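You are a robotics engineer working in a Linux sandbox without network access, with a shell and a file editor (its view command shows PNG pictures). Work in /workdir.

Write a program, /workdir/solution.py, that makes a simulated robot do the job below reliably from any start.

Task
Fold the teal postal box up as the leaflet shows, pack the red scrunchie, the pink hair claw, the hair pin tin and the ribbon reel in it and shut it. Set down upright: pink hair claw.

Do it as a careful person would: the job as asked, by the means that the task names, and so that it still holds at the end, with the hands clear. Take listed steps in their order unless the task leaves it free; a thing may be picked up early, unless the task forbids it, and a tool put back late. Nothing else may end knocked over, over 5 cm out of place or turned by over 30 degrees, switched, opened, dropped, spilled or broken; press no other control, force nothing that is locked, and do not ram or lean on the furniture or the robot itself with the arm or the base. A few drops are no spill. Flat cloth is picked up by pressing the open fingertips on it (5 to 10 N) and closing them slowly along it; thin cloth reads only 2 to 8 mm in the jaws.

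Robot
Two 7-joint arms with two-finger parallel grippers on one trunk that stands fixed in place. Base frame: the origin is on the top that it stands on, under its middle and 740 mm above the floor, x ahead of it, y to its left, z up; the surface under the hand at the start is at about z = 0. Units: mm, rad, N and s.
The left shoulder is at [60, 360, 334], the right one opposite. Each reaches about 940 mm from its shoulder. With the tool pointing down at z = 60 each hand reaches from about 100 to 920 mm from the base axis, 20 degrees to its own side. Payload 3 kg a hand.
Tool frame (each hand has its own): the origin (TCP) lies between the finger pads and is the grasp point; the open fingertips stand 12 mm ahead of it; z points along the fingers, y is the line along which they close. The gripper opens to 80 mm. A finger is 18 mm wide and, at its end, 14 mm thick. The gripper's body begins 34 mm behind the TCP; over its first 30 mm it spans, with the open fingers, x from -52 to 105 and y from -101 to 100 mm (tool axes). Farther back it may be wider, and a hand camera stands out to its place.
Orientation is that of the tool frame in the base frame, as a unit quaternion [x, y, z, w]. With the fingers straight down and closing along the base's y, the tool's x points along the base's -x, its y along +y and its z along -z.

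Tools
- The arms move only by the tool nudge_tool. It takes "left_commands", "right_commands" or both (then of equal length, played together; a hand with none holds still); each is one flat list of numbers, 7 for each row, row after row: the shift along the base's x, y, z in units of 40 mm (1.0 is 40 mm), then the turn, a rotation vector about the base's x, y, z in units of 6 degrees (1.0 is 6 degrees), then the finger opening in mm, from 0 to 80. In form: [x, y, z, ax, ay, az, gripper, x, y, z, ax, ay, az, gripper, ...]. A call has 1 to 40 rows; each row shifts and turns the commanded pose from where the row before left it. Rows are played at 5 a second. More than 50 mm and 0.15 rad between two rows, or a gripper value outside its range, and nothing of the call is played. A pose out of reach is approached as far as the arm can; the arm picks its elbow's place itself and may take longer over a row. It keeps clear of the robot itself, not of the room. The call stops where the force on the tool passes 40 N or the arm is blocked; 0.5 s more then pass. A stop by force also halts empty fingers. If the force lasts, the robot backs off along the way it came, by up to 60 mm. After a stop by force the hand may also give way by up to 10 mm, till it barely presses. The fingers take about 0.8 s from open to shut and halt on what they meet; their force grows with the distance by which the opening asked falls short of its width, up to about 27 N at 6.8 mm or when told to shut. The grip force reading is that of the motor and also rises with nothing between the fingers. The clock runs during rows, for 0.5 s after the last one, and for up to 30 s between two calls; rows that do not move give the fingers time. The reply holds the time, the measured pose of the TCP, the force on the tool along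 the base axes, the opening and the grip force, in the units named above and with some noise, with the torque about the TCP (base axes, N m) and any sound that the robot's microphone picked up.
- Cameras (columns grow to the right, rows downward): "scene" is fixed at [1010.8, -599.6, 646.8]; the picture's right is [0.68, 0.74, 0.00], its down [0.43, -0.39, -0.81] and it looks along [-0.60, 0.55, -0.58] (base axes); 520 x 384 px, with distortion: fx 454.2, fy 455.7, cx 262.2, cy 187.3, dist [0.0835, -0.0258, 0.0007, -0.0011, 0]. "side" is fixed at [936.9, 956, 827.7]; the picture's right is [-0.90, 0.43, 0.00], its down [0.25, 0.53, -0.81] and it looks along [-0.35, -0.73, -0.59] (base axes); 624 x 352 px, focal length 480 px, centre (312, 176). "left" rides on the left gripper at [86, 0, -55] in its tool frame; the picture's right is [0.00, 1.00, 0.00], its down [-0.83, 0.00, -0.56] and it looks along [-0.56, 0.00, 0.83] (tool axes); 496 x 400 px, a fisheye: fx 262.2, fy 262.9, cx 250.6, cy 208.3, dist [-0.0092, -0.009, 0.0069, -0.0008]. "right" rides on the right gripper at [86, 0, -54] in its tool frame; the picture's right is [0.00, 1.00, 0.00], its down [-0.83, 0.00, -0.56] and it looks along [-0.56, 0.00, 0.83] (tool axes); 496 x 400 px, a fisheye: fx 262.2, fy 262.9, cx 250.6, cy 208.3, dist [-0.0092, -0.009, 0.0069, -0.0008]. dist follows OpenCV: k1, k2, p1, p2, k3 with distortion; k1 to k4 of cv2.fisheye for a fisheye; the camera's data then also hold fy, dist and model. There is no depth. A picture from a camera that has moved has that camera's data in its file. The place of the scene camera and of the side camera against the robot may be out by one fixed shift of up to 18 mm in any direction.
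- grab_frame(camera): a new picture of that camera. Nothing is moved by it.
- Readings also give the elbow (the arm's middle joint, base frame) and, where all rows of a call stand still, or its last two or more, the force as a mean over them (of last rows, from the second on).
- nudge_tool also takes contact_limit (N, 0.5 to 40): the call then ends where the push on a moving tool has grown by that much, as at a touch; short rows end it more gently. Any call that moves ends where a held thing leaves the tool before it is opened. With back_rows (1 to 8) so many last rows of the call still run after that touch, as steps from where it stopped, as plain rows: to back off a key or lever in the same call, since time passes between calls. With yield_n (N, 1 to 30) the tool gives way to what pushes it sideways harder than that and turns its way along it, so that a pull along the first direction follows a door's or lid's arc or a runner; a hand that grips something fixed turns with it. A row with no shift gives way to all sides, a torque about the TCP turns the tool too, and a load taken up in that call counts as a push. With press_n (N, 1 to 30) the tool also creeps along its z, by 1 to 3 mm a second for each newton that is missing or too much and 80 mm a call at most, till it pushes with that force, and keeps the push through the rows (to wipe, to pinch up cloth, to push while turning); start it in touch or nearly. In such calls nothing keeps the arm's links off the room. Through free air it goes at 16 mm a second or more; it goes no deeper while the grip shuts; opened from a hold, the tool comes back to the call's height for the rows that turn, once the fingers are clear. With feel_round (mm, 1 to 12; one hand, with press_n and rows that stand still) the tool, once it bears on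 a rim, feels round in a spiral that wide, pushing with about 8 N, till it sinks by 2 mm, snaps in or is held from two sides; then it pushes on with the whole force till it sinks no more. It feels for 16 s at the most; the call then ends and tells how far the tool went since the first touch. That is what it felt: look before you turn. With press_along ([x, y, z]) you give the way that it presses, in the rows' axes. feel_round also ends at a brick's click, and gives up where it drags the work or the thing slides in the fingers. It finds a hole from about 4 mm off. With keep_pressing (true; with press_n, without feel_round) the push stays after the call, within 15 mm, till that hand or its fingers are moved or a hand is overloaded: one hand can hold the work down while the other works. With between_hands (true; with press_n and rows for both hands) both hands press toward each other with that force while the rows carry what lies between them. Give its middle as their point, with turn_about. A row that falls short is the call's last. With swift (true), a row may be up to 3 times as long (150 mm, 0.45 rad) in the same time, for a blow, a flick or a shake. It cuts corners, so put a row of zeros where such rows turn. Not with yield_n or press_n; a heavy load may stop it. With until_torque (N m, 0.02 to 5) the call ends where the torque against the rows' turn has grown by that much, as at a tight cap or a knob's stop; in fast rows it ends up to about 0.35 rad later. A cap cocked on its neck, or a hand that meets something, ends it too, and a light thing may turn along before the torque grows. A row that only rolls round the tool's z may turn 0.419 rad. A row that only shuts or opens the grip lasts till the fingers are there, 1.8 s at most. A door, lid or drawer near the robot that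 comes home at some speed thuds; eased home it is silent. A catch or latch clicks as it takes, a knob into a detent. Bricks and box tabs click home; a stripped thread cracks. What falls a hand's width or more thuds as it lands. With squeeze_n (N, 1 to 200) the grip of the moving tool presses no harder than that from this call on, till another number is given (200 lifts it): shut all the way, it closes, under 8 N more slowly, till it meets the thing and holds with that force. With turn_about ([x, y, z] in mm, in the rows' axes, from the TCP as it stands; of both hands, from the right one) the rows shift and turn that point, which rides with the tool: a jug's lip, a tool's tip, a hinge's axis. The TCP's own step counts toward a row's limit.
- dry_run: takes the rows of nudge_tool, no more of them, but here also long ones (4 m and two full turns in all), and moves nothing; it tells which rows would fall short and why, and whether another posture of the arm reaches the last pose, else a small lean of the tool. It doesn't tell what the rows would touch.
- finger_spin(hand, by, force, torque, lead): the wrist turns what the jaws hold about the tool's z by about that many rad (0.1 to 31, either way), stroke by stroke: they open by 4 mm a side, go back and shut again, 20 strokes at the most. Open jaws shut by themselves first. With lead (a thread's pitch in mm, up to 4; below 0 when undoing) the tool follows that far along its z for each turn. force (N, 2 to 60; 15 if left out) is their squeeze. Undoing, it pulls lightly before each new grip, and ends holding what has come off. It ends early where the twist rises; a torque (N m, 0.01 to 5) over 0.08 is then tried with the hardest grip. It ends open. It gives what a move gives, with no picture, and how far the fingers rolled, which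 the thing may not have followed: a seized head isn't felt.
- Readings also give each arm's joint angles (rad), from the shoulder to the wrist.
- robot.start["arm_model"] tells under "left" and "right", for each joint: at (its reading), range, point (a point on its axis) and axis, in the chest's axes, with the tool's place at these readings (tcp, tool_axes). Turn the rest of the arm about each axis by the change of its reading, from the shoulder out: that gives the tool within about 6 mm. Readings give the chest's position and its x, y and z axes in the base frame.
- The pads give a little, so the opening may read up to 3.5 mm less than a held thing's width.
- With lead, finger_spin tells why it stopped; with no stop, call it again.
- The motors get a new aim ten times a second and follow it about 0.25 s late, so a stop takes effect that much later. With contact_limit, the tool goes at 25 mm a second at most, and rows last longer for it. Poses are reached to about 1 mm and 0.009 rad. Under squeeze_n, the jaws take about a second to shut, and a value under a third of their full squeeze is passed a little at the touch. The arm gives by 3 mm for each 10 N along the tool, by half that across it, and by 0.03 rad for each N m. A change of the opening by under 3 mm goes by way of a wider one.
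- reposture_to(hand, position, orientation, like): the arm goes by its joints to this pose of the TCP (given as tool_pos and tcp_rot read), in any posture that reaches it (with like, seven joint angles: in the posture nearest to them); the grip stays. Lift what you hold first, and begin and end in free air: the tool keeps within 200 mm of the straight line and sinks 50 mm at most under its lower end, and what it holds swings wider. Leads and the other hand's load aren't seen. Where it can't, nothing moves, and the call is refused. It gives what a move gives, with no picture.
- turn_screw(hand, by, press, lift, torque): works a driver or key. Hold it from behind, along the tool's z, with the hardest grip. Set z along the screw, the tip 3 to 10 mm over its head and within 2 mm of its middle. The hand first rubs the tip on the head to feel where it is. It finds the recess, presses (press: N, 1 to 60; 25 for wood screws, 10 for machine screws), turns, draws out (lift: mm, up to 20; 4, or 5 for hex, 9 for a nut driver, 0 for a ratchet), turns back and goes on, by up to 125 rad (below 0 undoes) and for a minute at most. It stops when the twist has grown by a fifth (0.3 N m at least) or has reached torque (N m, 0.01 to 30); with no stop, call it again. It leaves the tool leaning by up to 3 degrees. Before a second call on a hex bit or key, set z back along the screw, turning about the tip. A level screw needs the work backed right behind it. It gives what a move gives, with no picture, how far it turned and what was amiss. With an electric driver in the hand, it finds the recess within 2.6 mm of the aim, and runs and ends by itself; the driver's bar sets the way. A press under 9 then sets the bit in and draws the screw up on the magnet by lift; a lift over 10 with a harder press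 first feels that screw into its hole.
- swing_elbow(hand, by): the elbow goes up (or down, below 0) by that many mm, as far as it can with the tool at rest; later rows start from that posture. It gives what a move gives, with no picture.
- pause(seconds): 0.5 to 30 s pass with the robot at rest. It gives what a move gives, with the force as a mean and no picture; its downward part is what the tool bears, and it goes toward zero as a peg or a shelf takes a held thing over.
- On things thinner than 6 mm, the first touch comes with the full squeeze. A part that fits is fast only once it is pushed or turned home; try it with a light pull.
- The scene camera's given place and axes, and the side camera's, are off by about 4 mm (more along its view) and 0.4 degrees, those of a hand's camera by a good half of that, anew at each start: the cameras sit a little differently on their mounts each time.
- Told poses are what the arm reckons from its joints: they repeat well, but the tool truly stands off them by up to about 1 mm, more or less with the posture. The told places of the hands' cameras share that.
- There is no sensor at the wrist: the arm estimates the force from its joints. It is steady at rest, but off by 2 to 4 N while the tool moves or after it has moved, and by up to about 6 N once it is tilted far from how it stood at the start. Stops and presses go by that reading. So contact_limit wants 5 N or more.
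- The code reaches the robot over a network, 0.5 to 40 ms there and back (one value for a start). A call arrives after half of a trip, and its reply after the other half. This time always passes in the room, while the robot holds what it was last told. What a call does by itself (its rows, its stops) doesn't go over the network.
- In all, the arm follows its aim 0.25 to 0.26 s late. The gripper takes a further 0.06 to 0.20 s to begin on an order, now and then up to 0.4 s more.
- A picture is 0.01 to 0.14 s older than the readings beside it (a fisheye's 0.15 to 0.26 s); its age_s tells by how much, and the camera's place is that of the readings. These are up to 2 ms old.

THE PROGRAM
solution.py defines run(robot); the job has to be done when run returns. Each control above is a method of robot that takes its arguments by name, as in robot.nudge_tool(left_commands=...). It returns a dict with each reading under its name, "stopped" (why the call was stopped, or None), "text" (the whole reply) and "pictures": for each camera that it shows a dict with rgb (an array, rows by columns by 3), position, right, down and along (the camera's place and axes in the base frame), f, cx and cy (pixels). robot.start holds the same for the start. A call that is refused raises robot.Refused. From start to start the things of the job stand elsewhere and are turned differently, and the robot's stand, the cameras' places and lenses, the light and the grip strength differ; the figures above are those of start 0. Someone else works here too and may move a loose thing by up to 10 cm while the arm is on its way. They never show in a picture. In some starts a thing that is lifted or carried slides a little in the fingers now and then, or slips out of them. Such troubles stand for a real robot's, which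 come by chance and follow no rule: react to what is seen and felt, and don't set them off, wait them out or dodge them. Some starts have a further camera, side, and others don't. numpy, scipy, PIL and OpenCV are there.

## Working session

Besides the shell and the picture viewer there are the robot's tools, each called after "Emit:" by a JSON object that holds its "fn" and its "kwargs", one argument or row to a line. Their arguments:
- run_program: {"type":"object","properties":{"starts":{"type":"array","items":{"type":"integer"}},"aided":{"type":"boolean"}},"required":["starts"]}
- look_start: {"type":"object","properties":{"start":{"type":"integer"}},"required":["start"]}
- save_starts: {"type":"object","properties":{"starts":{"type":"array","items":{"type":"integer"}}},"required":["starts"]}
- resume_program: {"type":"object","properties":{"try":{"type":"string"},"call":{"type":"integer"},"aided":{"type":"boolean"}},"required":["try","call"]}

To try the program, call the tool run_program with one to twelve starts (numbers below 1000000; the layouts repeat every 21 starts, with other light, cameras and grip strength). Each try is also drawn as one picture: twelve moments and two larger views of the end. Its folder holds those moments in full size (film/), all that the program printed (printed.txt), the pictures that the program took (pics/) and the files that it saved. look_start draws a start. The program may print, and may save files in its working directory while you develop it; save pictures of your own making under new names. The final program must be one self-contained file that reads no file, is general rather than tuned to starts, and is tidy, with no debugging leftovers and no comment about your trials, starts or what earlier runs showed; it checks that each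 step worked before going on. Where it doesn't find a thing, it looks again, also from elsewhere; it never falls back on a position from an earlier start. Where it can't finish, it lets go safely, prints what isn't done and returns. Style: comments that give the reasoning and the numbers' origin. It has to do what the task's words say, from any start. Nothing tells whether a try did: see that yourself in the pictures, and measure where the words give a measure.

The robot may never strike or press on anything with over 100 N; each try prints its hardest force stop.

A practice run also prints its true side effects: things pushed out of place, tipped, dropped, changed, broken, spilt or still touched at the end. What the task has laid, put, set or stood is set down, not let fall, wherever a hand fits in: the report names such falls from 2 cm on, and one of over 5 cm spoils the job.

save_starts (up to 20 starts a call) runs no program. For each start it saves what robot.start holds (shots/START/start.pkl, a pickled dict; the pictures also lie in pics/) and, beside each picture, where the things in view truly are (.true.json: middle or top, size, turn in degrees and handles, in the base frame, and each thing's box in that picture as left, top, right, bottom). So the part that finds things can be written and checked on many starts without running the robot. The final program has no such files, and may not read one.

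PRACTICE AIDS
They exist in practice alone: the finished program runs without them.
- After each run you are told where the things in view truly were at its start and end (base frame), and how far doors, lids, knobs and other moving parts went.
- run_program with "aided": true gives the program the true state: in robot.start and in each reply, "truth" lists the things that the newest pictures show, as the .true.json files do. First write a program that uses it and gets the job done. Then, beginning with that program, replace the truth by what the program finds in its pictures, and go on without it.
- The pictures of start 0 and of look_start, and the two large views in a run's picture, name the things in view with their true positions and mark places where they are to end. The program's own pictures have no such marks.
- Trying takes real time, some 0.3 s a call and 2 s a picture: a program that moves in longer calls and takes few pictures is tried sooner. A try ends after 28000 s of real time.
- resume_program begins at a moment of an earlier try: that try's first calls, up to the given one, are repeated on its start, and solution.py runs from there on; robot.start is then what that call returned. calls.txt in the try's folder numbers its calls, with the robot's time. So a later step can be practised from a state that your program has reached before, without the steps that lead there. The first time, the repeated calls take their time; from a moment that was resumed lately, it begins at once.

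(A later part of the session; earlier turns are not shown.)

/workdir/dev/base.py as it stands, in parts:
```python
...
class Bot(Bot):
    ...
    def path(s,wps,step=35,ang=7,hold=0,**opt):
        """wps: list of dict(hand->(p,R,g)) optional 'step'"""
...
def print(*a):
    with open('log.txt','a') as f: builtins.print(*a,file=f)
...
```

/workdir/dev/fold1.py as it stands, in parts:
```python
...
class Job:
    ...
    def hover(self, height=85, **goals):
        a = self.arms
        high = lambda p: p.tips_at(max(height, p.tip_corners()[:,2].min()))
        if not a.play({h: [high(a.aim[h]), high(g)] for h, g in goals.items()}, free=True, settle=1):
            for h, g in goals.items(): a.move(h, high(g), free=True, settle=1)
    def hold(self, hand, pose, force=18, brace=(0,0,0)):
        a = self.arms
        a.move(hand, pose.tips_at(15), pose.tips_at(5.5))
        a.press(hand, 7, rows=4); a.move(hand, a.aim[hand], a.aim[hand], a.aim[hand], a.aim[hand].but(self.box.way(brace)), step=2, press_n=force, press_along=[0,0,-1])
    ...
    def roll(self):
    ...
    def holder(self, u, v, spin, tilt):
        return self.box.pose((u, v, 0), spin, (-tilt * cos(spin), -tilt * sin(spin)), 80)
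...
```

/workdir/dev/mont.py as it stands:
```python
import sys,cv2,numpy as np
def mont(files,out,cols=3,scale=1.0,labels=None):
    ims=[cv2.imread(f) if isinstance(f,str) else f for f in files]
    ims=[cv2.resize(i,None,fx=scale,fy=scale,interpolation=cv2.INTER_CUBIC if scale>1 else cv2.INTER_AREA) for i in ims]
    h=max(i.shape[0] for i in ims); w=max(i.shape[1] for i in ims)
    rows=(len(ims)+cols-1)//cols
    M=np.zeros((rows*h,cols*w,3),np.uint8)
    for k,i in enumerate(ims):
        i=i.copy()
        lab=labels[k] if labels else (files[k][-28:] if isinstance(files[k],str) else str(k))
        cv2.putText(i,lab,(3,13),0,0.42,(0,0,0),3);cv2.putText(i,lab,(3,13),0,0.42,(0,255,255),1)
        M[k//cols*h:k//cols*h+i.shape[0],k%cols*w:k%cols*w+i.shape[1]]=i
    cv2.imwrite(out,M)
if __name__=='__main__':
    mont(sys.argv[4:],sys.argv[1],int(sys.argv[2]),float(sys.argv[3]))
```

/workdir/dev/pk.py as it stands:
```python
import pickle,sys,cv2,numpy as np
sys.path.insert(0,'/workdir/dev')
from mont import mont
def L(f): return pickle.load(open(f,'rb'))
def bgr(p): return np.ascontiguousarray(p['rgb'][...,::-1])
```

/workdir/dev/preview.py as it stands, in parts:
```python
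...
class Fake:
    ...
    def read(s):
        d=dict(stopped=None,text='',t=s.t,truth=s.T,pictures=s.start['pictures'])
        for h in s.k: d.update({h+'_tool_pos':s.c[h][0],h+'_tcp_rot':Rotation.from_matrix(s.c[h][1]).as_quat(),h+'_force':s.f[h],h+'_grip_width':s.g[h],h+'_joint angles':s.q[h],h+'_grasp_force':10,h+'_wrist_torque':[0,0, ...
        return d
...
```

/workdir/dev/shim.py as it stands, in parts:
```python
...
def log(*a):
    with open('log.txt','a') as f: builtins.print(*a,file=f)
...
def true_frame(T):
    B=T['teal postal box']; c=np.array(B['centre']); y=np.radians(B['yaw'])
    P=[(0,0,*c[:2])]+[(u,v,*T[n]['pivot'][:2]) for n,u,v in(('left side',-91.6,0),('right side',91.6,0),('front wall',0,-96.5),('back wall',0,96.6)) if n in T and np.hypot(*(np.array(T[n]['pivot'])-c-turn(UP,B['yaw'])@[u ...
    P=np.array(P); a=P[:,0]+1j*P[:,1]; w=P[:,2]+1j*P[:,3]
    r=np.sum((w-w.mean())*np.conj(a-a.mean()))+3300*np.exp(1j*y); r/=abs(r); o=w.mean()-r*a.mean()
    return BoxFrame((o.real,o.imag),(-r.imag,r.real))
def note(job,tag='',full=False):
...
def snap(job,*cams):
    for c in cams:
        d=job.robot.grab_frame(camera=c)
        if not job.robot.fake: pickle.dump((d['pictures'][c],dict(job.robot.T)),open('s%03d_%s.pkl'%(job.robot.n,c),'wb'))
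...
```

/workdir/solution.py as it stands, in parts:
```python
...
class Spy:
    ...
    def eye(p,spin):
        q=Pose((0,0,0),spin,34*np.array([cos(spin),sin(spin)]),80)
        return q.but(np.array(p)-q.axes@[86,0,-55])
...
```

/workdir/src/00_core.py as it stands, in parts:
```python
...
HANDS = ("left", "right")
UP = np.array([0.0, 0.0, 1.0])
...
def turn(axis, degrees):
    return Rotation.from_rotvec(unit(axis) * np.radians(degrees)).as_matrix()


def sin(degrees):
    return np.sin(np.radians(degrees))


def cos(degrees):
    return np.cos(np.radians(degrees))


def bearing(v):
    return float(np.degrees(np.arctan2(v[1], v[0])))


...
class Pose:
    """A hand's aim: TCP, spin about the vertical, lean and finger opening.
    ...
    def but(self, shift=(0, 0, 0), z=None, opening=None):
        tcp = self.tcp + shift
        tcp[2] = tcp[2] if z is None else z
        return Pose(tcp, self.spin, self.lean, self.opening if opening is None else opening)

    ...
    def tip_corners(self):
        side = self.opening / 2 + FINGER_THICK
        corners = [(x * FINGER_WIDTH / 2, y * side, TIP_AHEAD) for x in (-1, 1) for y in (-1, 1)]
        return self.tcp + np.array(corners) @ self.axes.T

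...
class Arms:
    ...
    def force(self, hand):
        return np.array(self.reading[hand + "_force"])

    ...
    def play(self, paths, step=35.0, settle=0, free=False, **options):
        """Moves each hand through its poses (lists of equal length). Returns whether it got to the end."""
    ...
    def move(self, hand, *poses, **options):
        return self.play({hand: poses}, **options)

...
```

View /workdir/tmp/a.png

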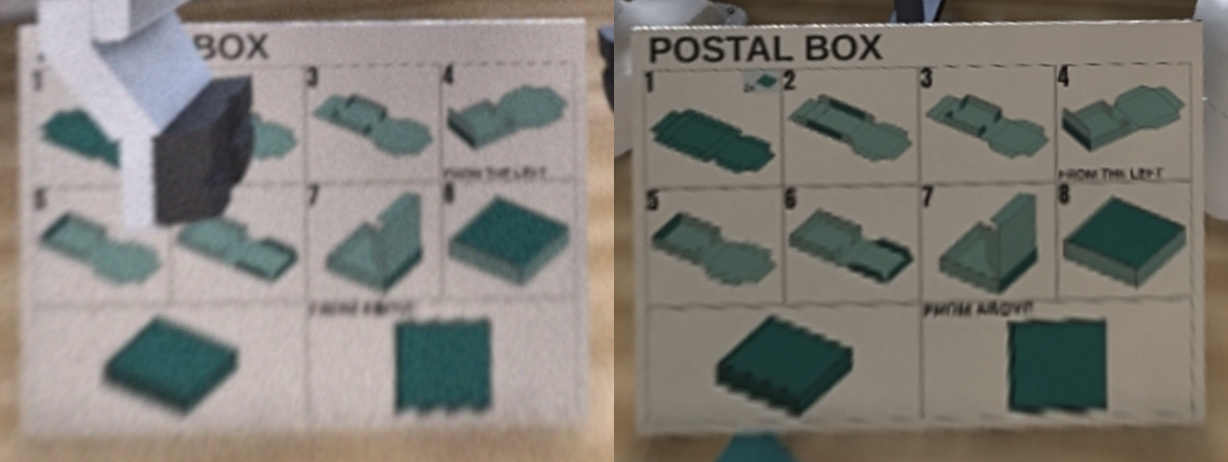

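```bash
cd /workdir && cat > src/10_model.py <<'E'


# The blank, measured on overhead pictures. Box axes: origin under the middle of the bottom, v toward the lid,
# u across and away from the robot. The creases lie in the middle of the 3 mm board.
BOARD = 3.0
SIDE_U, WALL = 91.6, 49.7
EAR_V = 93.3
FRONT_V, INNER_EDGE_V = -96.5, -202.5
BACK_V, LID_V = 96.6, 145.8
WING_U, WING = 87.2, 41.3
FLAP_V, FLAP = 328.6, 41.0
FAR, NEAR = 1, -1
BACK, FRONT = 1, -1


def blank_panels():
    """Each panel as (parent, a point of its crease, the way from the crease into it, points round its outline)."""
    def mirrored(*half):
        return [*half, *[(-u, v) for u, v in half[::-1]]]

    table = {
        "bottom": (None, (0, 0), (0, 1), mirrored((SIDE_U, FRONT_V), (SIDE_U, BACK_V))),
        "front": ("bottom", (0, FRONT_V), (0, -1), mirrored((SIDE_U, FRONT_V), (SIDE_U, -145.5))),
        "rim": ("front", (0, -145.5), (0, -1), mirrored((89, -145.5), (89, -152.3))),
        "inner": ("rim", (0, -152.3), (0, -1),
                  mirrored((89, -152.3), (85, -200), (68, -200), (66, INNER_EDGE_V), (35, INNER_EDGE_V), (33, -200))),
        "back": ("bottom", (0, BACK_V), (0, 1), mirrored((SIDE_U, BACK_V), (SIDE_U, LID_V))),
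        "lid": ("back", (0, LID_V), (0, 1), mirrored((WING_U, LID_V), (WING_U, FLAP_V))),
        "flap": ("lid", (0, FLAP_V), (0, 1), mirrored((82, FLAP_V), (71, FLAP_V + FLAP))),
    }
    for side in (FAR, NEAR):
        for name, parent, crease, out, outline in (
                (("side", side), "bottom", (SIDE_U, 0), (1, 0),
                 [(SIDE_U, -EAR_V), (141.3, -EAR_V), (141.3, EAR_V), (SIDE_U, EAR_V)]),
                (("ear", side, FRONT), ("side", side), (0, -EAR_V), (0, -1),
                 [(94.3, -EAR_V), (139.5, -EAR_V), (139.5, -131), (130, -153), (94.3, -153)]),
                (("ear", side, BACK), ("side", side), (0, EAR_V), (0, 1),
                 [(94.3, EAR_V), (139.5, EAR_V), (139.5, 128), (130, 148.5), (94.3, 148.5)]),
                (("wing", side), "lid", (WING_U, 0), (1, 0),
                 [(WING_U, 152.5), (105, 160), (120, 176), (128.5, 197), (128.5, 305), (WING_U, 321)])):
            table[name] = (parent, *[np.multiply(x, (side, 1)) for x in (crease, out, outline)])
    panels = {}
    for name, (parent, crease, out, outline) in table.items():
        corners = np.c_[outline, np.full(len(outline), BOARD / 2)]
        points = [np.linspace(a, b, int(np.linalg.norm(b - a) / 4) + 1, endpoint=False)
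                  for a, b in zip(corners, np.roll(corners, -1, 0))]
        panels[name] = (parent, np.array([*crease, BOARD / 2]), np.array([*out, 0.0]), np.vstack(points))
    return panels


PANELS = blank_panels()


def folded(angles):
    """The outline and the normal of each panel, in box axes, with the creases at these angles."""
    placed, shapes = {None: (np.eye(3), np.zeros(3))}, []
    for name, (parent, crease, out, outline) in PANELS.items():
        axes, shift = placed[parent]
        fold = turn(np.cross(out, UP), angles.get(name, 0.0))
        axes, shift = placed[name] = axes @ fold, shift + axes @ (crease - fold @ crease)
        shapes.append((outline @ axes.T + shift, axes[:, 2]))
    return shapes


class Frame:
    """A place and a heading on the table. v is the heading's left."""

    def __init__(self, centre, heading):
        self.origin = np.array([centre[0], centre[1], 0.0])
        self.heading = float(heading)
        self.axes = turn(UP, heading)
        self.u, self.v = self.axes.T[:2]

    def way(self, direction):
        return np.asarray(direction, float) @ self.axes.T

    def place(self, point):
        return self.origin + self.way(point)

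    def local(self, point):
        return (np.asarray(point, float) - self.origin) @ self.axes


class BoxFrame(Frame):
    """Box axes. With the lid to the robot's right they are mirrored, and the two hands swap their parts."""

    def __init__(self, centre, heading):
        super().__init__(centre, heading)
        self.mirror = 1 if self.v[1] > 0 else -1
        self.axes = self.axes * (self.mirror, 1, 1)
        self.u = self.axes[:, 0]
        self.front_hand, self.lid_hand = ("right", "left")[::self.mirror]

    def pose(self, point, spin=0, lean=(0, 0), opening=0, lead=None):
        """A pose given in box axes. The point is the middle of the fingertips at the height of their lowest
        corner or, with lead, the corner or edge that leads in that direction."""
        pose = Pose((0, 0, 0), bearing(self.u) + self.mirror * spin, self.way([*lean, 0]), opening)
        corners = pose.tip_corners()
        if lead is None:
            at = np.r_[corners.mean(0)[:2], corners[:, 2].min()]
        else:
            reach = corners @ self.way(lead)
            at = corners[reach > reach.max() - 0.5].mean(0)
        return pose.but(self.place(point) - at)
E
cat > src/20_vision.py <<'E'


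def sample(image, pixels):
    """The image at these (column, row) points, 0 outside it."""
    return ndimage.map_coordinates(image, [pixels[..., 1], pixels[..., 0]], order=1)


class View:
    """A picture of a hand's fisheye camera.

    mount is the camera's error on its bracket: a shift (mm) and a turn (degrees) in its own axes. All views of a
    hand share the one array, so calibrating it corrects the earlier ones too.
    """

    def __init__(self, picture, mount):
        self.picture, self.mount = picture, mount
        self.rgb = cv2.GaussianBlur(picture["rgb"].astype(np.float32), (0, 0), 0.7)
        self.focal = np.array([picture["f"], picture["fy"]])
        self.centre = np.array([picture["cx"], picture["cy"]])
        self.angle = np.linspace(0, 1.4, 500)
        self.radius = self.angle * np.polyval([*picture["dist"][::-1], 1], self.angle ** 2)
        red, green, blue = np.moveaxis(self.rgb, 2, 0)
        # Colours are taken as shares of the brightness, which frees them of exposure and shadows; the 20 damps
        # the grain in dark parts. The board is then near 0.45, grey things near 0 and the table near -0.2.
        self.brightness = self.rgb.max(2) + 20
        self.teal = (green - red) / self.brightness
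        self.board = (self.teal > 0.17) & (np.abs(blue - green) < 0.6 * (green - red))
        self.wood = ((red - blue) / self.brightness > 0.17) & (green > blue) & (red >= green)

    def camera(self):
        axes = np.column_stack([self.picture[key] for key in ("right", "down", "along")])
        return (self.picture["position"] + axes @ self.mount[:3],
                axes @ Rotation.from_rotvec(self.mount[3:], degrees=True).as_matrix())

    def project(self, points):
        position, axes = self.camera()
        local = (points - position) @ axes
        off_axis = np.linalg.norm(local[..., :2], axis=-1, keepdims=True) + 1e-9
        radius = np.interp(np.arctan2(off_axis, local[..., 2:]), self.angle, self.radius)
        return self.centre + self.focal * local[..., :2] * radius / off_axis

    def on_level(self, pixels, z):
        """Where the rays of these pixels meet the level z."""
        position, axes = self.camera()
        flat = (np.asarray(pixels, float) - self.centre) / self.focal
        radius = np.linalg.norm(flat, axis=-1, keepdims=True) + 1e-9
        angle = np.interp(radius, self.radius, self.angle)
        rays = np.concatenate([flat / radius * np.sin(angle), np.cos(angle)], -1) @ axes.T
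        return position + rays * (z - position[2]) / np.minimum(rays[..., 2:], -1e-3)

    def silhouette(self, outlines):
        mask = np.zeros(self.board.shape, np.uint8)
        for outline in outlines:
            cv2.fillPoly(mask, [np.round(self.project(outline) * 16).astype(np.int32)], 1, shift=4)
        return mask.astype(np.float32)

    def evidence(self):
        """1 where the board shows, -1 where the table does, 0 where something may hide either."""
        return self.board.astype(np.float32) - self.wood


CELL = 5.0
GRID = np.stack(np.meshgrid(np.arange(-400, 1300, CELL), np.arange(-1100, 1100, CELL), [0.0], indexing="ij"),
                -1)[:, :, 0]


def cells(points):
    """Points of the table as (column, row) in maps that are laid out like GRID."""
    return ((np.asarray(points)[..., :2] - GRID[0, 0, :2]) / CELL)[..., ::-1]


def search_box(views, angles, headings, guess=None):
    """The pose, to a cell, in which the box covers the most board and the least table."""
    seen = np.clip(sum(sample(view.evidence(), view.project(GRID)) for view in views), -1, 1)
    half, best = int(400 / CELL), (-np.inf, None)
    for heading in headings:
        frame = Frame(guess.origin if guess else (0, 0), heading)
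        stencil = np.zeros((2 * half + 1,) * 2, np.float32)
        for outline, _ in folded(angles):
            # What stands up hides the table beyond it, as seen from the camera.
            cast = views[0].on_level(views[0].project(frame.place(outline)), 0) if guess else frame.place(outline)
            cv2.fillPoly(stencil, [np.round(cells(cast) - cells(frame.origin) + half).astype(np.int32)], 1)
        _, score, _, (column, row) = cv2.minMaxLoc(cv2.matchTemplate(seen, stencil, cv2.TM_CCORR))
        if score > best[0]:
            best = (score, BoxFrame(GRID[row + half, column + half], heading))
    return best[1]


def search_angle(view, box, angles, name, choices):
    """The crease angle that fits the picture best. Folded over its own board, a panel no longer changes the
    silhouette, so near ties go to the angle that was expected."""
    evidence = view.evidence()

    def score(angle):
        mask = view.silhouette([box.place(outline) for outline, _ in folded({**angles, name: angle})])
        return (mask * evidence).sum() - abs(angle - angles[name])

    return float(max(choices, key=score))


def match_edges(view, box, angles, reach):
    """Pairs points of the box's silhouette with the board's edge in the picture, within reach pixels across it.

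    Returns their indices, the face of the board (1 or -1) that makes the silhouette there, the outward normals,
    the edge's pixels, and how many points were looked for.
    """
    shapes = folded(angles)
    rings = [view.project(box.place(outline)) for outline, _ in shapes]
    mask = view.silhouette([box.place(outline) for outline, _ in shapes])
    pixels = np.vstack(rings)
    normals = np.vstack([np.roll(ring, -1, 0) - np.roll(ring, 1, 0) for ring in rings])[:, ::-1] * (1, -1)
    normals /= np.linalg.norm(normals, axis=1, keepdims=True) + 1e-9
    inward = sample(mask, pixels - 2 * normals) - sample(mask, pixels + 2 * normals)
    normals *= np.sign(inward)[:, None]
    # The slits between panels are too narrow to give a clean edge.
    clear = sample(mask, pixels + 4 * normals) + sample(mask, pixels + 7 * normals) == 0
    inside = ((pixels > 8) & (pixels < np.array(mask.shape[::-1]) - 8)).all(1)
    index = np.flatnonzero((np.abs(inward) > 0.8) & clear & inside)
    to_face = np.vstack([view.project(box.place(outline + normal * BOARD / 2)) for outline, normal in shapes]) - pixels
    faces = np.sign((to_face * normals).sum(1, keepdims=True))[index]
    pixels, normals = pixels[index] + faces * to_face[index], normals[index]

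    steps = np.arange(-reach - 3, reach + 3.1, 0.5)
    lines = pixels[:, None] + steps[:, None] * normals[:, None]
    board = sample(view.board.astype(np.float32), lines)
    colour = sample(view.teal * view.brightness, lines)
    drop = (colour[:, :-2] - colour[:, 2:])[:, 4:-4]
    # An edge has board 2.5 pixels before it and none as far after it; of several, the nearer counts for more.
    merit = drop * (board[:, :-10] > 0.5) * (board[:, 10:] < 0.5) * (1 - 0.5 * np.abs(steps[5:-5]) / reach)
    peak = merit[:, 1:-1].argmax(1) + 1
    before, top, after = (drop[np.arange(len(peak)), peak + k] for k in (-1, 0, 1))
    found = (merit[np.arange(len(peak)), peak] > 2) & (top > before) & (top >= after)
    offset = steps[5:-5][peak] + 0.25 * (after - before) / np.maximum(2 * top - before - after, 1e-6)
    return index[found], faces[found], normals[found], (pixels + offset[:, None] * normals)[found], len(index)


def fit_box(views, box, angles, mounts=()):
    """Fits the pose, the bent creases and, if given, the cameras' mounts to the board's edges.

    Returns the pose, the angles and, for each view, the share of the silhouette that lies on an edge.
    """
    names = [name for name in angles if angles[name]]
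    expected = np.r_[box.origin[:2], box.heading, [angles[name] for name in names], np.zeros(6 * len(mounts))]
    # The mounts are good to about 2.5 mm and 0.25 degrees by the robot's data.
    doubt = np.r_[50, 50, 20, [5] * len(names), [2.5, 2.5, 4, 0.25, 0.25, 0.25] * len(mounts)]

    def unpack(values):
        for mount, part in zip(mounts, values[3 + len(names):].reshape(-1, 6)):
            mount[:] = part
        return BoxFrame(values[:2], values[2]), {**angles, **dict(zip(names, values[3:]))}

    def misses(values):
        frame, bent = unpack(values)
        shapes = folded(bent)
        middle = np.vstack([outline for outline, _ in shapes])
        across = np.vstack([np.tile(normal * BOARD / 2, (len(outline), 1)) for outline, normal in shapes])
        return [((view.project(frame.place(middle[index] + faces * across[index])) - edge) * normals).sum(1)
                for view, (index, faces, normals, edge, _) in zip(views, matches)]

    values = expected.copy()
    for reach in (24, 16, 10, 6, 4, 3, 2, 2):
        matches = [match_edges(view, *unpack(values), reach) for view in views]
        miss = np.concatenate(misses(values))
        slopes = np.column_stack([np.concatenate(misses(values + 0.01 * e)) - miss for e in np.eye(len(values))]) / 0.01
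        change = np.zeros(len(values))
        for _ in range(6):
            # Neighbouring points err together, so each counts for little; far misses are other edges.
            weight = 0.3 / (1 + ((miss + slopes @ change) / (0.3 * reach)) ** 2) ** 2
            change = -np.linalg.solve(slopes.T * weight @ slopes + np.diag(doubt ** -2),
                                      slopes.T * weight @ miss + (values - expected) / doubt ** 2)
        values += change
    shares = [(np.abs(miss) < 1.5).sum() / max(match[-1], 60) for miss, match in zip(misses(values), matches)]
    return (*unpack(values), shares)


# The leaflet's stand: 420 mm wide and 193 deep; its face rises at 60 degrees from the front foot (v = -96.5) to the
# top edge. Its ten drawings are the landmarks, given across the face and up its slope.
LEAFLET_HALF = np.array([210.0, 96.5])
LEAFLET_TOP = np.array([0.0, 56.5, 265.0])
DRAWINGS = np.array([(across, -96.5 + up * cos(60), up * sin(60)) for across, up in (
    (-157, 220), (-51, 230), (52, 232), (151, 239), (-155, 138), (-53, 140), (57, 140), (152, 145),
    (-102, 52), (102, 52))])


def find_leaflet(views):
    """The leaflet's frame, from the teal spots that lie as its drawings do, or None."""
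    spots, seen_in = [], []
    for number, view in enumerate(views):
        # The pale drawings differ little from the paper, whose tint follows the light: try three thresholds.
        for threshold in (0.03, 0.08, 0.14):
            mask = cv2.morphologyEx((view.teal > threshold).astype(np.uint8), cv2.MORPH_OPEN, np.ones((3, 3)))
            _, _, stats, middles = cv2.connectedComponentsWithStats(mask)
            for middle in middles[(stats[:, 4] > 60) & (stats[:, 4] < 6000)]:
                spots.append([complex(*view.on_level(middle, z)[:2]) for z in DRAWINGS[:, 2]])
                seen_in.append(number)
    if not spots:
        return None
    spots, seen_in = np.array(spots), np.array(seen_in)
    marks = DRAWINGS[:, 0] + 1j * DRAWINGS[:, 1]
    best = (0, None)
    for heading in range(0, 360, 3):
        # Each pairing of a spot with a drawing votes for a centre; a drawing has one vote in each view.
        votes = spots - marks * np.exp(1j * np.radians(heading))
        near = np.abs(votes - votes[:, 4:].reshape(-1, 1, 1)) < 13
        count = sum(near[:, seen_in == number].any(1).sum(1) for number in set(seen_in))
        if count.max() > best[0]:
            best = (count.max(), near[count.argmax()])
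    if best[1].any(0).sum() < 6:
        return None
    seen, known = spots[best[1]], marks[np.nonzero(best[1])[1]]
    heading = np.angle(np.vdot(known - known.mean(), seen - seen.mean()))
    centre = seen.mean() - known.mean() * np.exp(1j * heading)
    return Frame((centre.real, centre.imag), np.degrees(heading))
E
cat > dev/vis.py <<'E'
import sys,glob,time; sys.path.insert(0,'/workdir/dev')
from pk import *
for _f in sorted(glob.glob('/workdir/src/[0-3]*.py')): exec(compile(open(_f).read(),_f,'exec'))
np.set_printoptions(precision=2,suppress=True,linewidth=200)
def draw(view,box=None,angles={},leaf=None,sc=1):
    im=cv2.resize(bgr(view.picture),None,fx=sc,fy=sc,interpolation=cv2.INTER_CUBIC); P=lambda p:np.round(((view.project(p)+.5)*sc-.5)*16).astype(np.int32)
    if box:
        for o,_ in folded(angles): cv2.polylines(im,[P(box.place(o))],True,(0,0,255),1,cv2.LINE_AA,4)
    if leaf:
        c=np.array([(-210,-96.5,0),(210,-96.5,0),(210,56.5,265),(-210,56.5,265)]); cv2.polylines(im,[P(leaf.place(np.vstack([np.linspace(a,b,12) for a,b in zip(c,np.roll(c,-1,0))])))],True,(255,0,0),1,cv2.LINE_AA,4)
    return im
E
cat > tmp/t3.py <<'E'
exec(open('/workdir/dev/vis.py').read())
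for r in sorted(glob.glob('runs/065*')):
    M={h:np.zeros(6) for h in HANDS}; V=[]
    for f in sorted(glob.glob(r+'/s0*.pkl')):
        p,T=L(f); V.append(View(p,M[f.split('_')[-1][:-4]]))
    t=time.time(); b=search_box(V,{},range(0,360,4)); t1=time.time(); print(r,T['teal postal box']['centre'],T['teal postal box']['yaw'],'coarse',b.origin,b.heading)
    for v in V:
        q,_,s=fit_box([v],b,{}); print('  ',q.origin,round(q.heading,2),np.array(s))
    t2=time.time(); q,_,s=fit_box(V,b,{},list(M.values())); t3=time.time(); print('  all',q.origin,round(q.heading,2),np.array(s),M)
    lf=find_leaflet(V); print('  leaf',lf.origin,round(lf.heading,1),T['box leaflet']['centre'],T['box leaflet']['yaw'],np.diff([t,t1,t2,t3,time.time()]))
E
python3 tmp/t3.py
```

```text
runs/065_start0 [460.0, 44.0, 2.0] -23.0 coarse [460.  45.   0.] 336.0
   [459.49  46.3    0.  ] 336.98 [0.42]
   [457.93  44.28   0.  ] 336.68 [0.45]
   [462.25  44.97   0.  ] 336.83 [0.45]
   [463.26  43.95   0.  ] 336.82 [0.46]
  all [460.43  45.62   0.  ] 336.87 [0.4  0.39 0.4  0.29] {'left': array([-1.23,  0.15,  0.95, -0.02, -0.1 ,  0.02]), 'right': array([ 1.38,  1.44,  1.24, -0.12,  0.05, -0.09])}
  leaf [176.6   85.06   0.  ] 93.9 [177.0, 85.0, 133.0] 94.0 [0.29 0.26 0.29 0.75]
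runs/065_start19 [490.0, -102.0, 2.0] 48.0 coarse [ 490. -100.    0.] 48.0
   [ 484.58 -105.42    0.  ] 48.47 [0.11]
   [ 487.05 -104.03    0.  ] 47.94 [0.3]
   [488.36 -96.91   0.  ] 48.01 [0.37]
   [ 492.53 -105.2     0.  ] 48.25 [0.26]
  all [ 490.76 -102.26    0.  ] 48.22 [0.39 0.39 0.22 0.39] {'left': array([ 2.08,  2.34, -2.71, -0.31,  0.08, -0.09]), 'right': array([ 0.92,  1.  , -1.02, -0.18,  0.1 , -0.03])}
  leaf [ 169.03 -217.95    0.  ] 135.4 [169.0, -220.0, 133.0] 136.0 [0.23 0.26 0.27 0.68]
runs/065_start2 [70.0, -178.0, 2.0] 177.0 coarse [  65. -180.    0.] 176.0
   [  66.54 -180.86    0.  ] 176.67 [0.3]
   [  68.87 -181.06    0.  ] 176.87 [0.3]
   [  66.6  -179.63    0.  ] 177.02 [0.2]
   [  63.5  -176.37    0.  ] 176.83 [0.34]
  all [  65.17 -180.84    0.  ] 176.78 [0.37 0.37 0.23 0.28] {'left': array([ 0.77, -0.03, -2.9 ,  0.01,  0.01,  0.04]), 'right': array([-0.72, -1.78,  0.91,  0.23,  0.01,  0.  ])}
  leaf [ 467.56 -101.6     0.  ] -98.0 [470.0, -99.0, 133.0] -98.0 [0.24 0.26 0.26 0.52]
runs/065_start8 [536.0, 65.0, 2.0] -48.0 coarse [535.  60.   0.] 312.0
   [532.68  65.41   0.  ] 311.89 [0.27]
   [531.37  61.48   0.  ] 311.54 [0.25]
   [539.01  65.96   0.  ] 311.88 [0.33]
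   [538.21  60.95   0.  ] 311.77 [0.42]
  all [535.84  64.87   0.  ] 311.77 [0.19 0.37 0.53 0.46] {'left': array([-1.24,  0.14, -1.68, -0.05, -0.13,  0.07]), 'right': array([ 0.91,  1.72, -2.58, -0.21,  0.13,  0.04])}
  leaf [330.4  373.56   0.  ] 48.5 [331.0, 374.0, 133.0] 49.0 [0.23 0.25 0.27 0.39]
```

```bash
cd /workdir && python3 - <<'E'
s=open('src/20_vision.py').read()
a=s.index("    drop = (colour"); b=s.index("    return index[found]")
s=s[:a]+'''    drop = colour[:, :-2] - colour[:, 2:]
    before, top, after = drop[:, 3:-5], drop[:, 4:-4], drop[:, 5:-3]
    # An edge is a steepest drop in colour with board 2.5 pixels before it and none as far after it.
    edge = (top > np.maximum(before, 2)) & (top >= after) & (board[:, :-10] > 0.5) & (board[:, 10:] < 0.5)
    offsets = np.where(edge, steps[5:-5] + 0.25 * (after - before) / np.maximum(2 * top - before - after, 1e-6), 1e3)
    offset, found = offsets[np.arange(len(index)), np.abs(offsets).argmin(1)], edge.any(1)
'''+s[b:]
open('src/20_vision.py','w').write(s)
E
cat >> tmp/t3.py <<'E'
    if r.endswith('t2'): cv2.imwrite('tmp/a.png',np.vstack([draw(v,q,sc=2.5)[80:420] for v in V[:2]]))
E
python3 tmp/t3.py | grep -A1 all; grep -i -A3 "moved\|side eff" runs/065_start2/printed.txt | head
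```

```text
  all [460.16  46.29   0.  ] 336.92 [0.87 0.8  0.8  0.82] {'left': array([-1.76, -0.7 , -0.16, -0.03, -0.08,  0.  ]), 'right': array([ 2.32,  1.31, -0.26, -0.17, -0.06, -0.19])}
  leaf [175.61  85.07   0.  ] 93.9 [177.0, 85.0, 133.0] 94.0 [0.27 0.29 0.3  0.89]
--
  all [ 490.74 -101.82    0.  ] 48.33 [0.9  0.93 0.59 0.73] {'left': array([ 3.83,  3.07, -6.28, -0.3 ,  0.1 , -0.24]), 'right': array([ 1.3 ,  0.29, -1.57, -0.24,  0.05, -0.19])}
  leaf [ 168.86 -219.09    0.  ] 135.6 [169.0, -220.0, 133.0] 136.0 [0.27 0.29 0.31 0.77]
--
  all [  64.95 -180.91    0.  ] 176.7 [0.65 0.73 0.38 0.71] {'left': array([ 0.83, -0.29, -3.92, -0.  ,  0.04,  0.05]), 'right': array([-1.62, -1.85,  1.15,  0.26,  0.1 ,  0.05])}
  leaf [ 467.59 -102.02    0.  ] -98.0 [470.0, -99.0, 133.0] -98.0 [0.25 0.28 0.28 0.6 ]
--
  all [535.61  61.68   0.  ] 311.7 [0.89 0.76 0.95 0.54] {'left': array([-0.82,  0.52, -1.52, -0.26, -0.14,  0.24]), 'right': array([-1.62,  1.51, -6.22, -0.25, -0.07,  0.05])}
  leaf [331.88 372.74   0.  ] 48.2 [331.0, 374.0, 133.0] 49.0 [0.24 0.26 0.29 0.44]
```

View /workdir/tmp/a.png

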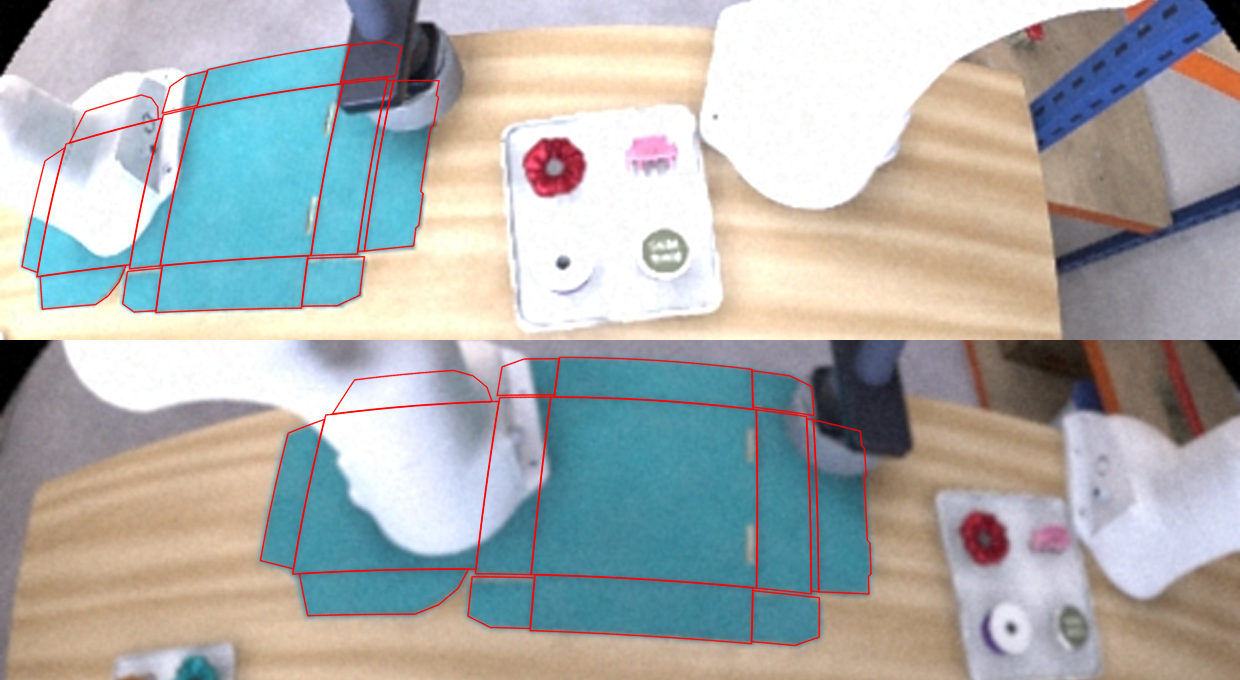

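```bash
cd /workdir && sh dev/mk <<'E'
    job.robot.strict=False
    def eye(p,spin,lean=30):
        q=Pose((0,0,0),spin,lean*np.array([cos(spin),sin(spin)]),80)
        return q.but(np.array(p)-q.axes@[86,0,-55])
    a.play({h:[a.aim[h].but(z=400)] for h in HANDS})
    a.move('right',Pose((450,-420,300),0,opening=80))
    for p,s in(((0,60,330),0),((0,30,330),-90),((0,60,330),-180),((90,100,220),-180)):
        a.move('left',eye(box.place(p),s),settle=2); snap(job,'left')
    a.move('left',Pose((500,500,300),-90,opening=80))
    for p,s in(((0,40,330),0),((0,70,330),90),((0,40,330),180),((90,0,220),180)):
        a.move('right',eye(box.place(p),s),settle=2); snap(job,'right')
    sg=1
    for force,step,lean,g in((10,10,0,80),(20,10,0,80),(20,3,0,80),(20,25,0,80),(6,10,0,80),(15,10,20,80),(15,10,0,0)):
        job.locate(); box=job.box
        h=box.pose((0,0,0),90,(0,-lean),g); job.hover(right=h,height=40); job.hold('right',h,force); note(job,'on')
        a.move('right',a.aim['right'].but((0,60*sg,0)),step=step,press_n=force,press_along=[0,0,-1]); note(job,'drag %s'%((force,step,lean,g),)); sg=-sg
    job.hover(right=h,height=40);job.locate(); box=job.box
    h=box.pose((0,0,0),90,(0,0),80); job.hover(right=h,height=40); job.hold('right',h,15); p=a.aim['right']
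    a.move('right',*[Pose(p.tcp,p.spin-k,p.lean,80) for k in range(2,21,2)],press_n=15,press_along=[0,0,-1]); note(job,'turn20')
E
```

```text
(no output)
```

Emit:
{"fn": "run_program", "kwargs": {
  "starts": [4],
  "aided": true
}}

```text
start 4: the program ran to its end; ended at 87 s after 60 calls; force stops 5, the hardest at 40 N; side effects: post box is still touched; picture: runs/066_start4/film.png
truly, at the start (base frame, mm): teal postal box middle [526.0, 61.0, 2.0], turned 5.0 degrees; red scrunchie middle [495.0, -223.0, 14.0], its own corners [[517.0, -240.0, 14.0], [516.0, -204.0, 13.0], [472.0, -204.0, 13.0], [471.0, -238.0, 14.0]], 73% lying open; teal postal box inside top [526.0, 63.0, 3.0], turned 5.0 degrees; pink hair claw middle [491.0, -305.0, 19.0], turned 87.0 degrees; hair pin tin middle [401.0, -301.0, 14.0], turned 87.0 degrees; ribbon reel middle [405.0, -219.0, 15.0], turned 87.0 degrees; teal postal box right side middle [642.0, 71.0, 2.0], turned to 0.0 degrees (shut 90.0, open 0.0); teal postal box right back ear middle [632.0, 191.0, 2.0], turned to 0.0 degrees (shut 90.0, open 0.0); teal postal box back wall middle [516.0, 182.0, 2.0], turned to -0.0 degrees (shut 90.0, open 0.0); teal postal box right front ear middle [652.0, -51.0, 2.0], turned to -0.0 degrees (shut 90.0, open 0.0); teal postal box front wall middle [536.0, -60.0, 2.0], turned to -0.0 degrees (shut 90.0, open 0.0); order tray middle [448.0, -262.0, 6.0], turned 87.0 degrees; teal postal box right lid wing middle [612.0, 310.0, 2.0], turned to 0.0 degrees (shut 90.0, open 0.0); teal postal box wall top middle [539.0, -87.0, 2.0], turned to -0.0 degrees (shut 90.0, open 0.0); teal postal box left side middle [411.0, 52.0, 2.0], turned to 0.0 degrees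 (shut 90.0, open 0.0); teal postal box lid middle [507.0, 298.0, 2.0], turned to 0.0 degrees (shut 90.0, open 0.0)
truly, at the end (base frame, mm): teal postal box middle [536.0, 0.0, 2.0], turned 4.0 degrees; red scrunchie middle [494.0, -256.0, 14.0], its own corners [[515.0, -275.0, 14.0], [516.0, -239.0, 13.0], [472.0, -236.0, 13.0], [470.0, -270.0, 14.0]], 70% lying open; teal postal box inside top [536.0, 1.0, 3.0], turned 4.0 degrees; pink hair claw middle [487.0, -334.0, 19.0], turned 84.0 degrees; hair pin tin middle [397.0, -326.0, 14.0], turned 85.0 degrees; ribbon reel middle [405.0, -245.0, 15.0], turned 84.0 degrees; teal postal box right side middle [652.0, 7.0, 2.0], turned to 0.3 degrees (shut 90.0, open 0.0); teal postal box left side middle [420.0, -8.0, 2.0], turned to 0.4 degrees (shut 90.0, open 0.0); teal postal box front wall middle [544.0, -121.0, 2.0], turned to 0.1 degrees (shut 90.0, open 0.0); teal postal box back wall middle [528.0, 121.0, 2.0], turned to 0.0 degrees (shut 90.0, open 0.0); teal postal box wall top middle [545.0, -149.0, 2.0], turned to -0.0 degrees (shut 90.0, open 0.0); teal postal box right back ear middle [644.0, 127.0, 2.0], turned to 0.2 degrees (shut 90.0, open 0.0); teal postal box right front ear middle [659.0, -115.0, 2.0], turned to 0.2 degrees (shut 90.0, open 0.0); teal postal box left back ear middle [413.0, 113.0, 2.0], turned to 0.3 degrees (shut 90.0, open 0.0); teal postal box left front ear middle [428.0, -130.0, 2.0], turned to 0.0 degrees (shut 90.0, open 0.0); teal postal box inner wall middle [547.0, -177.0, 2.0], turned to 0.0 degrees (shut 90.0, open 0.0)
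truly, parts that move: teal postal box right side turns from 90 (shut) to 0 (open) degrees: 0 at the start, 0 to 0.3 on the way, 0.3 at the end; teal postal box right back ear turns from 90 (shut) to 0 (open) degrees: 0 at the start, 0 to 0.2 on the way, 0.2 at the end; teal postal box back wall turns from 90 (shut) to 0 (open) degrees: -0 at the start, -0 to -0 on the way, 0 at the end; teal postal box right front ear turns from 90 (shut) to 0 (open) degrees: -0 at the start, -0 to 0.2 on the way, 0.2 at the end; teal postal box front wall turns from 90 (shut) to 0 (open) degrees: -0 at the start, -0 to 0.1 on the way, 0.1 at the end; teal postal box right lid wing turns from 90 (shut) to 0 (open) degrees: 0 at the start, 0 to 0 on the way, 0 at the end; teal postal box wall top turns from 90 (shut) to 0 (open) degrees: -0 at the start, -0 to -0 on the way, -0 at the end; teal postal box left side turns from 90 (shut) to 0 (open) degrees: 0 at the start, 0 to 0.4 on the way, 0.4 at the end
```

```bash
cd /workdir && sh dev/log | cut -d'|' -f1,2
```

```text
#23 t39 on box 527 61 4.7  |F -0 -0 3.4 f -3 2 9 g80 
  STOP 24 stopped in row 3 (right hand): the force on the tool passed its limit at 40 N 
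#24 t40 drag (10, 10, 0, 80) box 527 66 4.7  |F 0 5 3.5 f -0 2 1 g80 
#28 t45 on box 527 66 4.8  |F 0 -0 3.2 f -6 -5 22 g80 
  STOP 29 stopped in row 6 (right hand): the force on the tool passed its limit at 40 N 
#29 t47 drag (20, 10, 0, 80) box 528 41 4.5  |F -2 -10 3.5 f 0 1 3 g80 
#33 t52 on box 528 41 4.5  |F 0 1 3.3 f -5 -4 19 g80 
  STOP 34 stopped in row 3 (right hand): the force on the tool passed its limit at 40 N 
#34 t53 drag (20, 3, 0, 80) box 529 43 4.4  |F 0 2 3.5 f -2 -0 4 g80 
#38 t58 on box 529 43 4.4  |F 1 0 3.4 f -5 -3 22 g80 
  STOP 39 stopped in row 3 (right hand): the force on the tool passed its limit at 40 N 
#39 t59 drag (20, 25, 0, 80) box 530 22 4.5  |F -2 -11 3.4 f -0 2 2 g80 
#43 t64 on box 530 22 4.5  |F -0 0 3.2 f -0 3 6 g80 
#44 t66 drag (6, 10, 0, 80) box 531 36 4.7  |F 3 46 3.4 f -1 -1 5 g80 
#48 t71 on box 531 36 4.7  |F -1 0 6.0 f -5 -2 15 g80 
#49 t73 drag (15, 10, 20, 80) box 534 -3 4.1  |F -4 -18 6.3 f -1 7 18 g80 
#53 t78 on box 534 -3 4.0  |F 0 1 3.3 f -4 -2 15 g0 
  STOP 54 stopped in row 2 (right hand): the force on the tool passed its limit at 40 N 
#54 t79 drag (15, 10, 0, 0) box 535 -2 4.1  |F -0 0 3.7 f 0 -0 0 g0 
#60 t87 turn20 box 536 -0 3.6  |F 1 -1 3.3 f 1 -3 15 g80 
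```

```bash
cd /workdir && sh dev/mk <<'E'
    job.robot.strict=False
    job.hover(right=box.pose((0,0,0),90,(0,-20),80),height=40)
    for force,step,lean,d in((15,10,20,(0,60)),(22,10,20,(0,60)),(22,10,20,(0,-60)),(22,25,20,(0,50)),(22,3,20,(0,-60)),(22,10,20,(-50,0)),(22,10,10,(50,0)),(22,10,10,(0,60)),(22,10,35,(0,-60))):
        job.locate(); box=job.box
        h=box.pose((0,0,0),90,(0,-lean),80); job.hover(right=h,height=25); job.hold('right',h,force); o=true_frame(job.robot.T).origin
        a.move('right',a.aim['right'].but((*d,0)),step=step,press_n=force,press_along=[0,0,-1]); log(force,step,lean,d,true_frame(job.robot.T).origin-o,a.force('right'))
    job.locate(); box=job.box
    h=box.pose((0,0,0),90,(0,-20),80); job.hover(right=h,height=25); job.hold('right',h,22); p=a.aim['right']; note(job,'on')
    a.move('right',*[job.holder(0,0,90-k,20).but(z=p.tcp[2]) for k in range(2,21,2)],press_n=22,press_along=[0,0,-1]); note(job,'turn20')
    for turnby,d in((-15,(0,0)),(15,(0,0)),(0,(-50,0))):
        job.locate(); box=job.box
        G=lambda b:{'right':b.pose((0,-50,0),90,(0,-20),80),'left':b.pose((0,280,0),-90,(0,20),80)}
        g=G(box); job.hover(**g,height=25)
        for h in HANDS: job.hold(h,g[h],20)
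        note(job,'on2'); z={h:a.aim[h].tcp[2] for h in HANDS}
        def fr(t):
            v=turn(UP,turnby*t)@box.v; return BoxFrame(box.place((0,115,0))-115*v+np.array([*d,0])*t,v)
        a.play({h:[G(fr(t))[h].but(z=z[h]) for t in np.linspace(0,1,7)[1:]] for h in HANDS},press_n=20,press_along=[0,0,-1]); note(job,'two %s %s'%(turnby,d))
E
grep -n "" runs/066*/calls.txt | sed -n 18,21p | cut -c1-100
```

```text
18:18 32.0 s nudge_tool
19:19 32.1 s grab_frame
20:20 35.6 s nudge_tool
21:21 36.5 s nudge_tool
```

Emit:
{"fn": "resume_program", "kwargs": {
  "try": "066_start4",
  "call": 20,
  "aided": true
}}

```text
start 4: the program ran to its end; ended at 131 s after 75 calls; force stops 11, the hardest at 44 N; side effects: post box is still touched; post box lid is still touched; picture: runs/067_start4/film.png
truly, at the start (base frame, mm): teal postal box middle [526.0, 61.0, 2.0], turned 5.0 degrees; red scrunchie middle [495.0, -223.0, 14.0], its own corners [[517.0, -240.0, 14.0], [516.0, -204.0, 13.0], [472.0, -204.0, 13.0], [471.0, -238.0, 14.0]], 73% lying open; teal postal box inside top [526.0, 63.0, 3.0], turned 5.0 degrees; pink hair claw middle [491.0, -305.0, 19.0], turned 87.0 degrees; hair pin tin middle [401.0, -301.0, 14.0], turned 87.0 degrees; ribbon reel middle [405.0, -219.0, 15.0], turned 87.0 degrees; teal postal box right side middle [642.0, 71.0, 2.0], turned to 0.0 degrees (shut 90.0, open 0.0); teal postal box right back ear middle [632.0, 191.0, 2.0], turned to 0.0 degrees (shut 90.0, open 0.0); teal postal box back wall middle [516.0, 182.0, 2.0], turned to -0.0 degrees (shut 90.0, open 0.0); teal postal box right front ear middle [652.0, -51.0, 2.0], turned to -0.0 degrees (shut 90.0, open 0.0); teal postal box front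 wall middle [536.0, -60.0, 2.0], turned to -0.0 degrees (shut 90.0, open 0.0); order tray middle [448.0, -262.0, 6.0], turned 87.0 degrees; teal postal box right lid wing middle [612.0, 310.0, 2.0], turned to 0.0 degrees (shut 90.0, open 0.0); teal postal box wall top middle [539.0, -87.0, 2.0], turned to -0.0 degrees (shut 90.0, open 0.0); teal postal box left side middle [411.0, 52.0, 2.0], turned to 0.0 degrees (shut 90.0, open 0.0); teal postal box lid middle [507.0, 298.0, 2.0], turned to 0.0 degrees (shut 90.0, open 0.0)
truly, at the end (base frame, mm): teal postal box middle [491.0, -1.0, 2.0], turned 1.0 degrees; red scrunchie middle [493.0, -252.0, 14.0], its own corners [[514.0, -270.0, 14.0], [515.0, -234.0, 13.0], [471.0, -232.0, 13.0], [469.0, -266.0, 14.0]], 72% lying open; teal postal box inside top [491.0, 1.0, 3.0], turned 1.0 degrees; pink hair claw middle [485.0, -336.0, 19.0], turned 84.0 degrees; hair pin tin middle [396.0, -328.0, 14.0], turned 84.0 degrees; ribbon reel middle [404.0, -247.0, 15.0], turned 84.0 degrees; teal postal box lid middle [488.0, 237.0, 2.0], turned to -0.0 degrees (shut 90.0, open 0.0); teal postal box lid flap middle [487.0, 348.0, 2.0], turned to 0.4 degrees (shut 90.0, open 0.0); teal postal box front wall middle [492.0, -122.0, 2.0], turned to 0.0 degrees (shut 90.0, open 0.0); teal postal box wall top middle [492.0, -150.0, 2.0], turned to 0.5 degrees (shut 90.0, open 0.0); teal postal box left lid wing middle [382.0, 239.0, 2.0], turned to 0.3 degrees (shut 90.0, open 0.0); teal postal box left side middle [374.0, -2.0, 2.0], turned to 0.4 degrees (shut 90.0, open 0.0); teal postal box right lid wing middle [594.0, 241.0, 2.0], turned to 0.2 degrees (shut 90.0, open 0.0); teal postal box inner wall middle [492.0,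 -177.0, 2.0], turned to 0.3 degrees (shut 90.0, open 0.0); teal postal box left front ear middle [376.0, -124.0, 2.0], turned to 0.0 degrees (shut 90.0, open 0.0); teal postal box right side middle [607.0, 1.0, 2.0], turned to 0.4 degrees (shut 90.0, open 0.0)
truly, parts that move: teal postal box right side turns from 90 (shut) to 0 (open) degrees: 0 at the start, 0 to 0.4 on the way, 0.4 at the end; teal postal box right back ear turns from 90 (shut) to 0 (open) degrees: 0 at the start, 0 to 0.3 on the way, 0.2 at the end; teal postal box back wall turns from 90 (shut) to 0 (open) degrees: -0 at the start, -0 to 0.1 on the way, 0 at the end; teal postal box right front ear turns from 90 (shut) to 0 (open) degrees: -0 at the start, -0 to 0.1 on the way, 0.1 at the end; teal postal box front wall turns from 90 (shut) to 0 (open) degrees: -0 at the start, -0 to 0.4 on the way, 0 at the end; teal postal box right lid wing turns from 90 (shut) to 0 (open) degrees: 0 at the start, 0 to 0.2 on the way, 0.2 at the end; teal postal box wall top turns from 90 (shut) to 0 (open) degrees: -0 at the start, -0 to 0.5 on the way, 0.5 at the end; teal postal box left side turns from 90 (shut) to 0 (open) degrees: 0 at the start, 0 to 0.5 on the way, 0.4 at the end
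```

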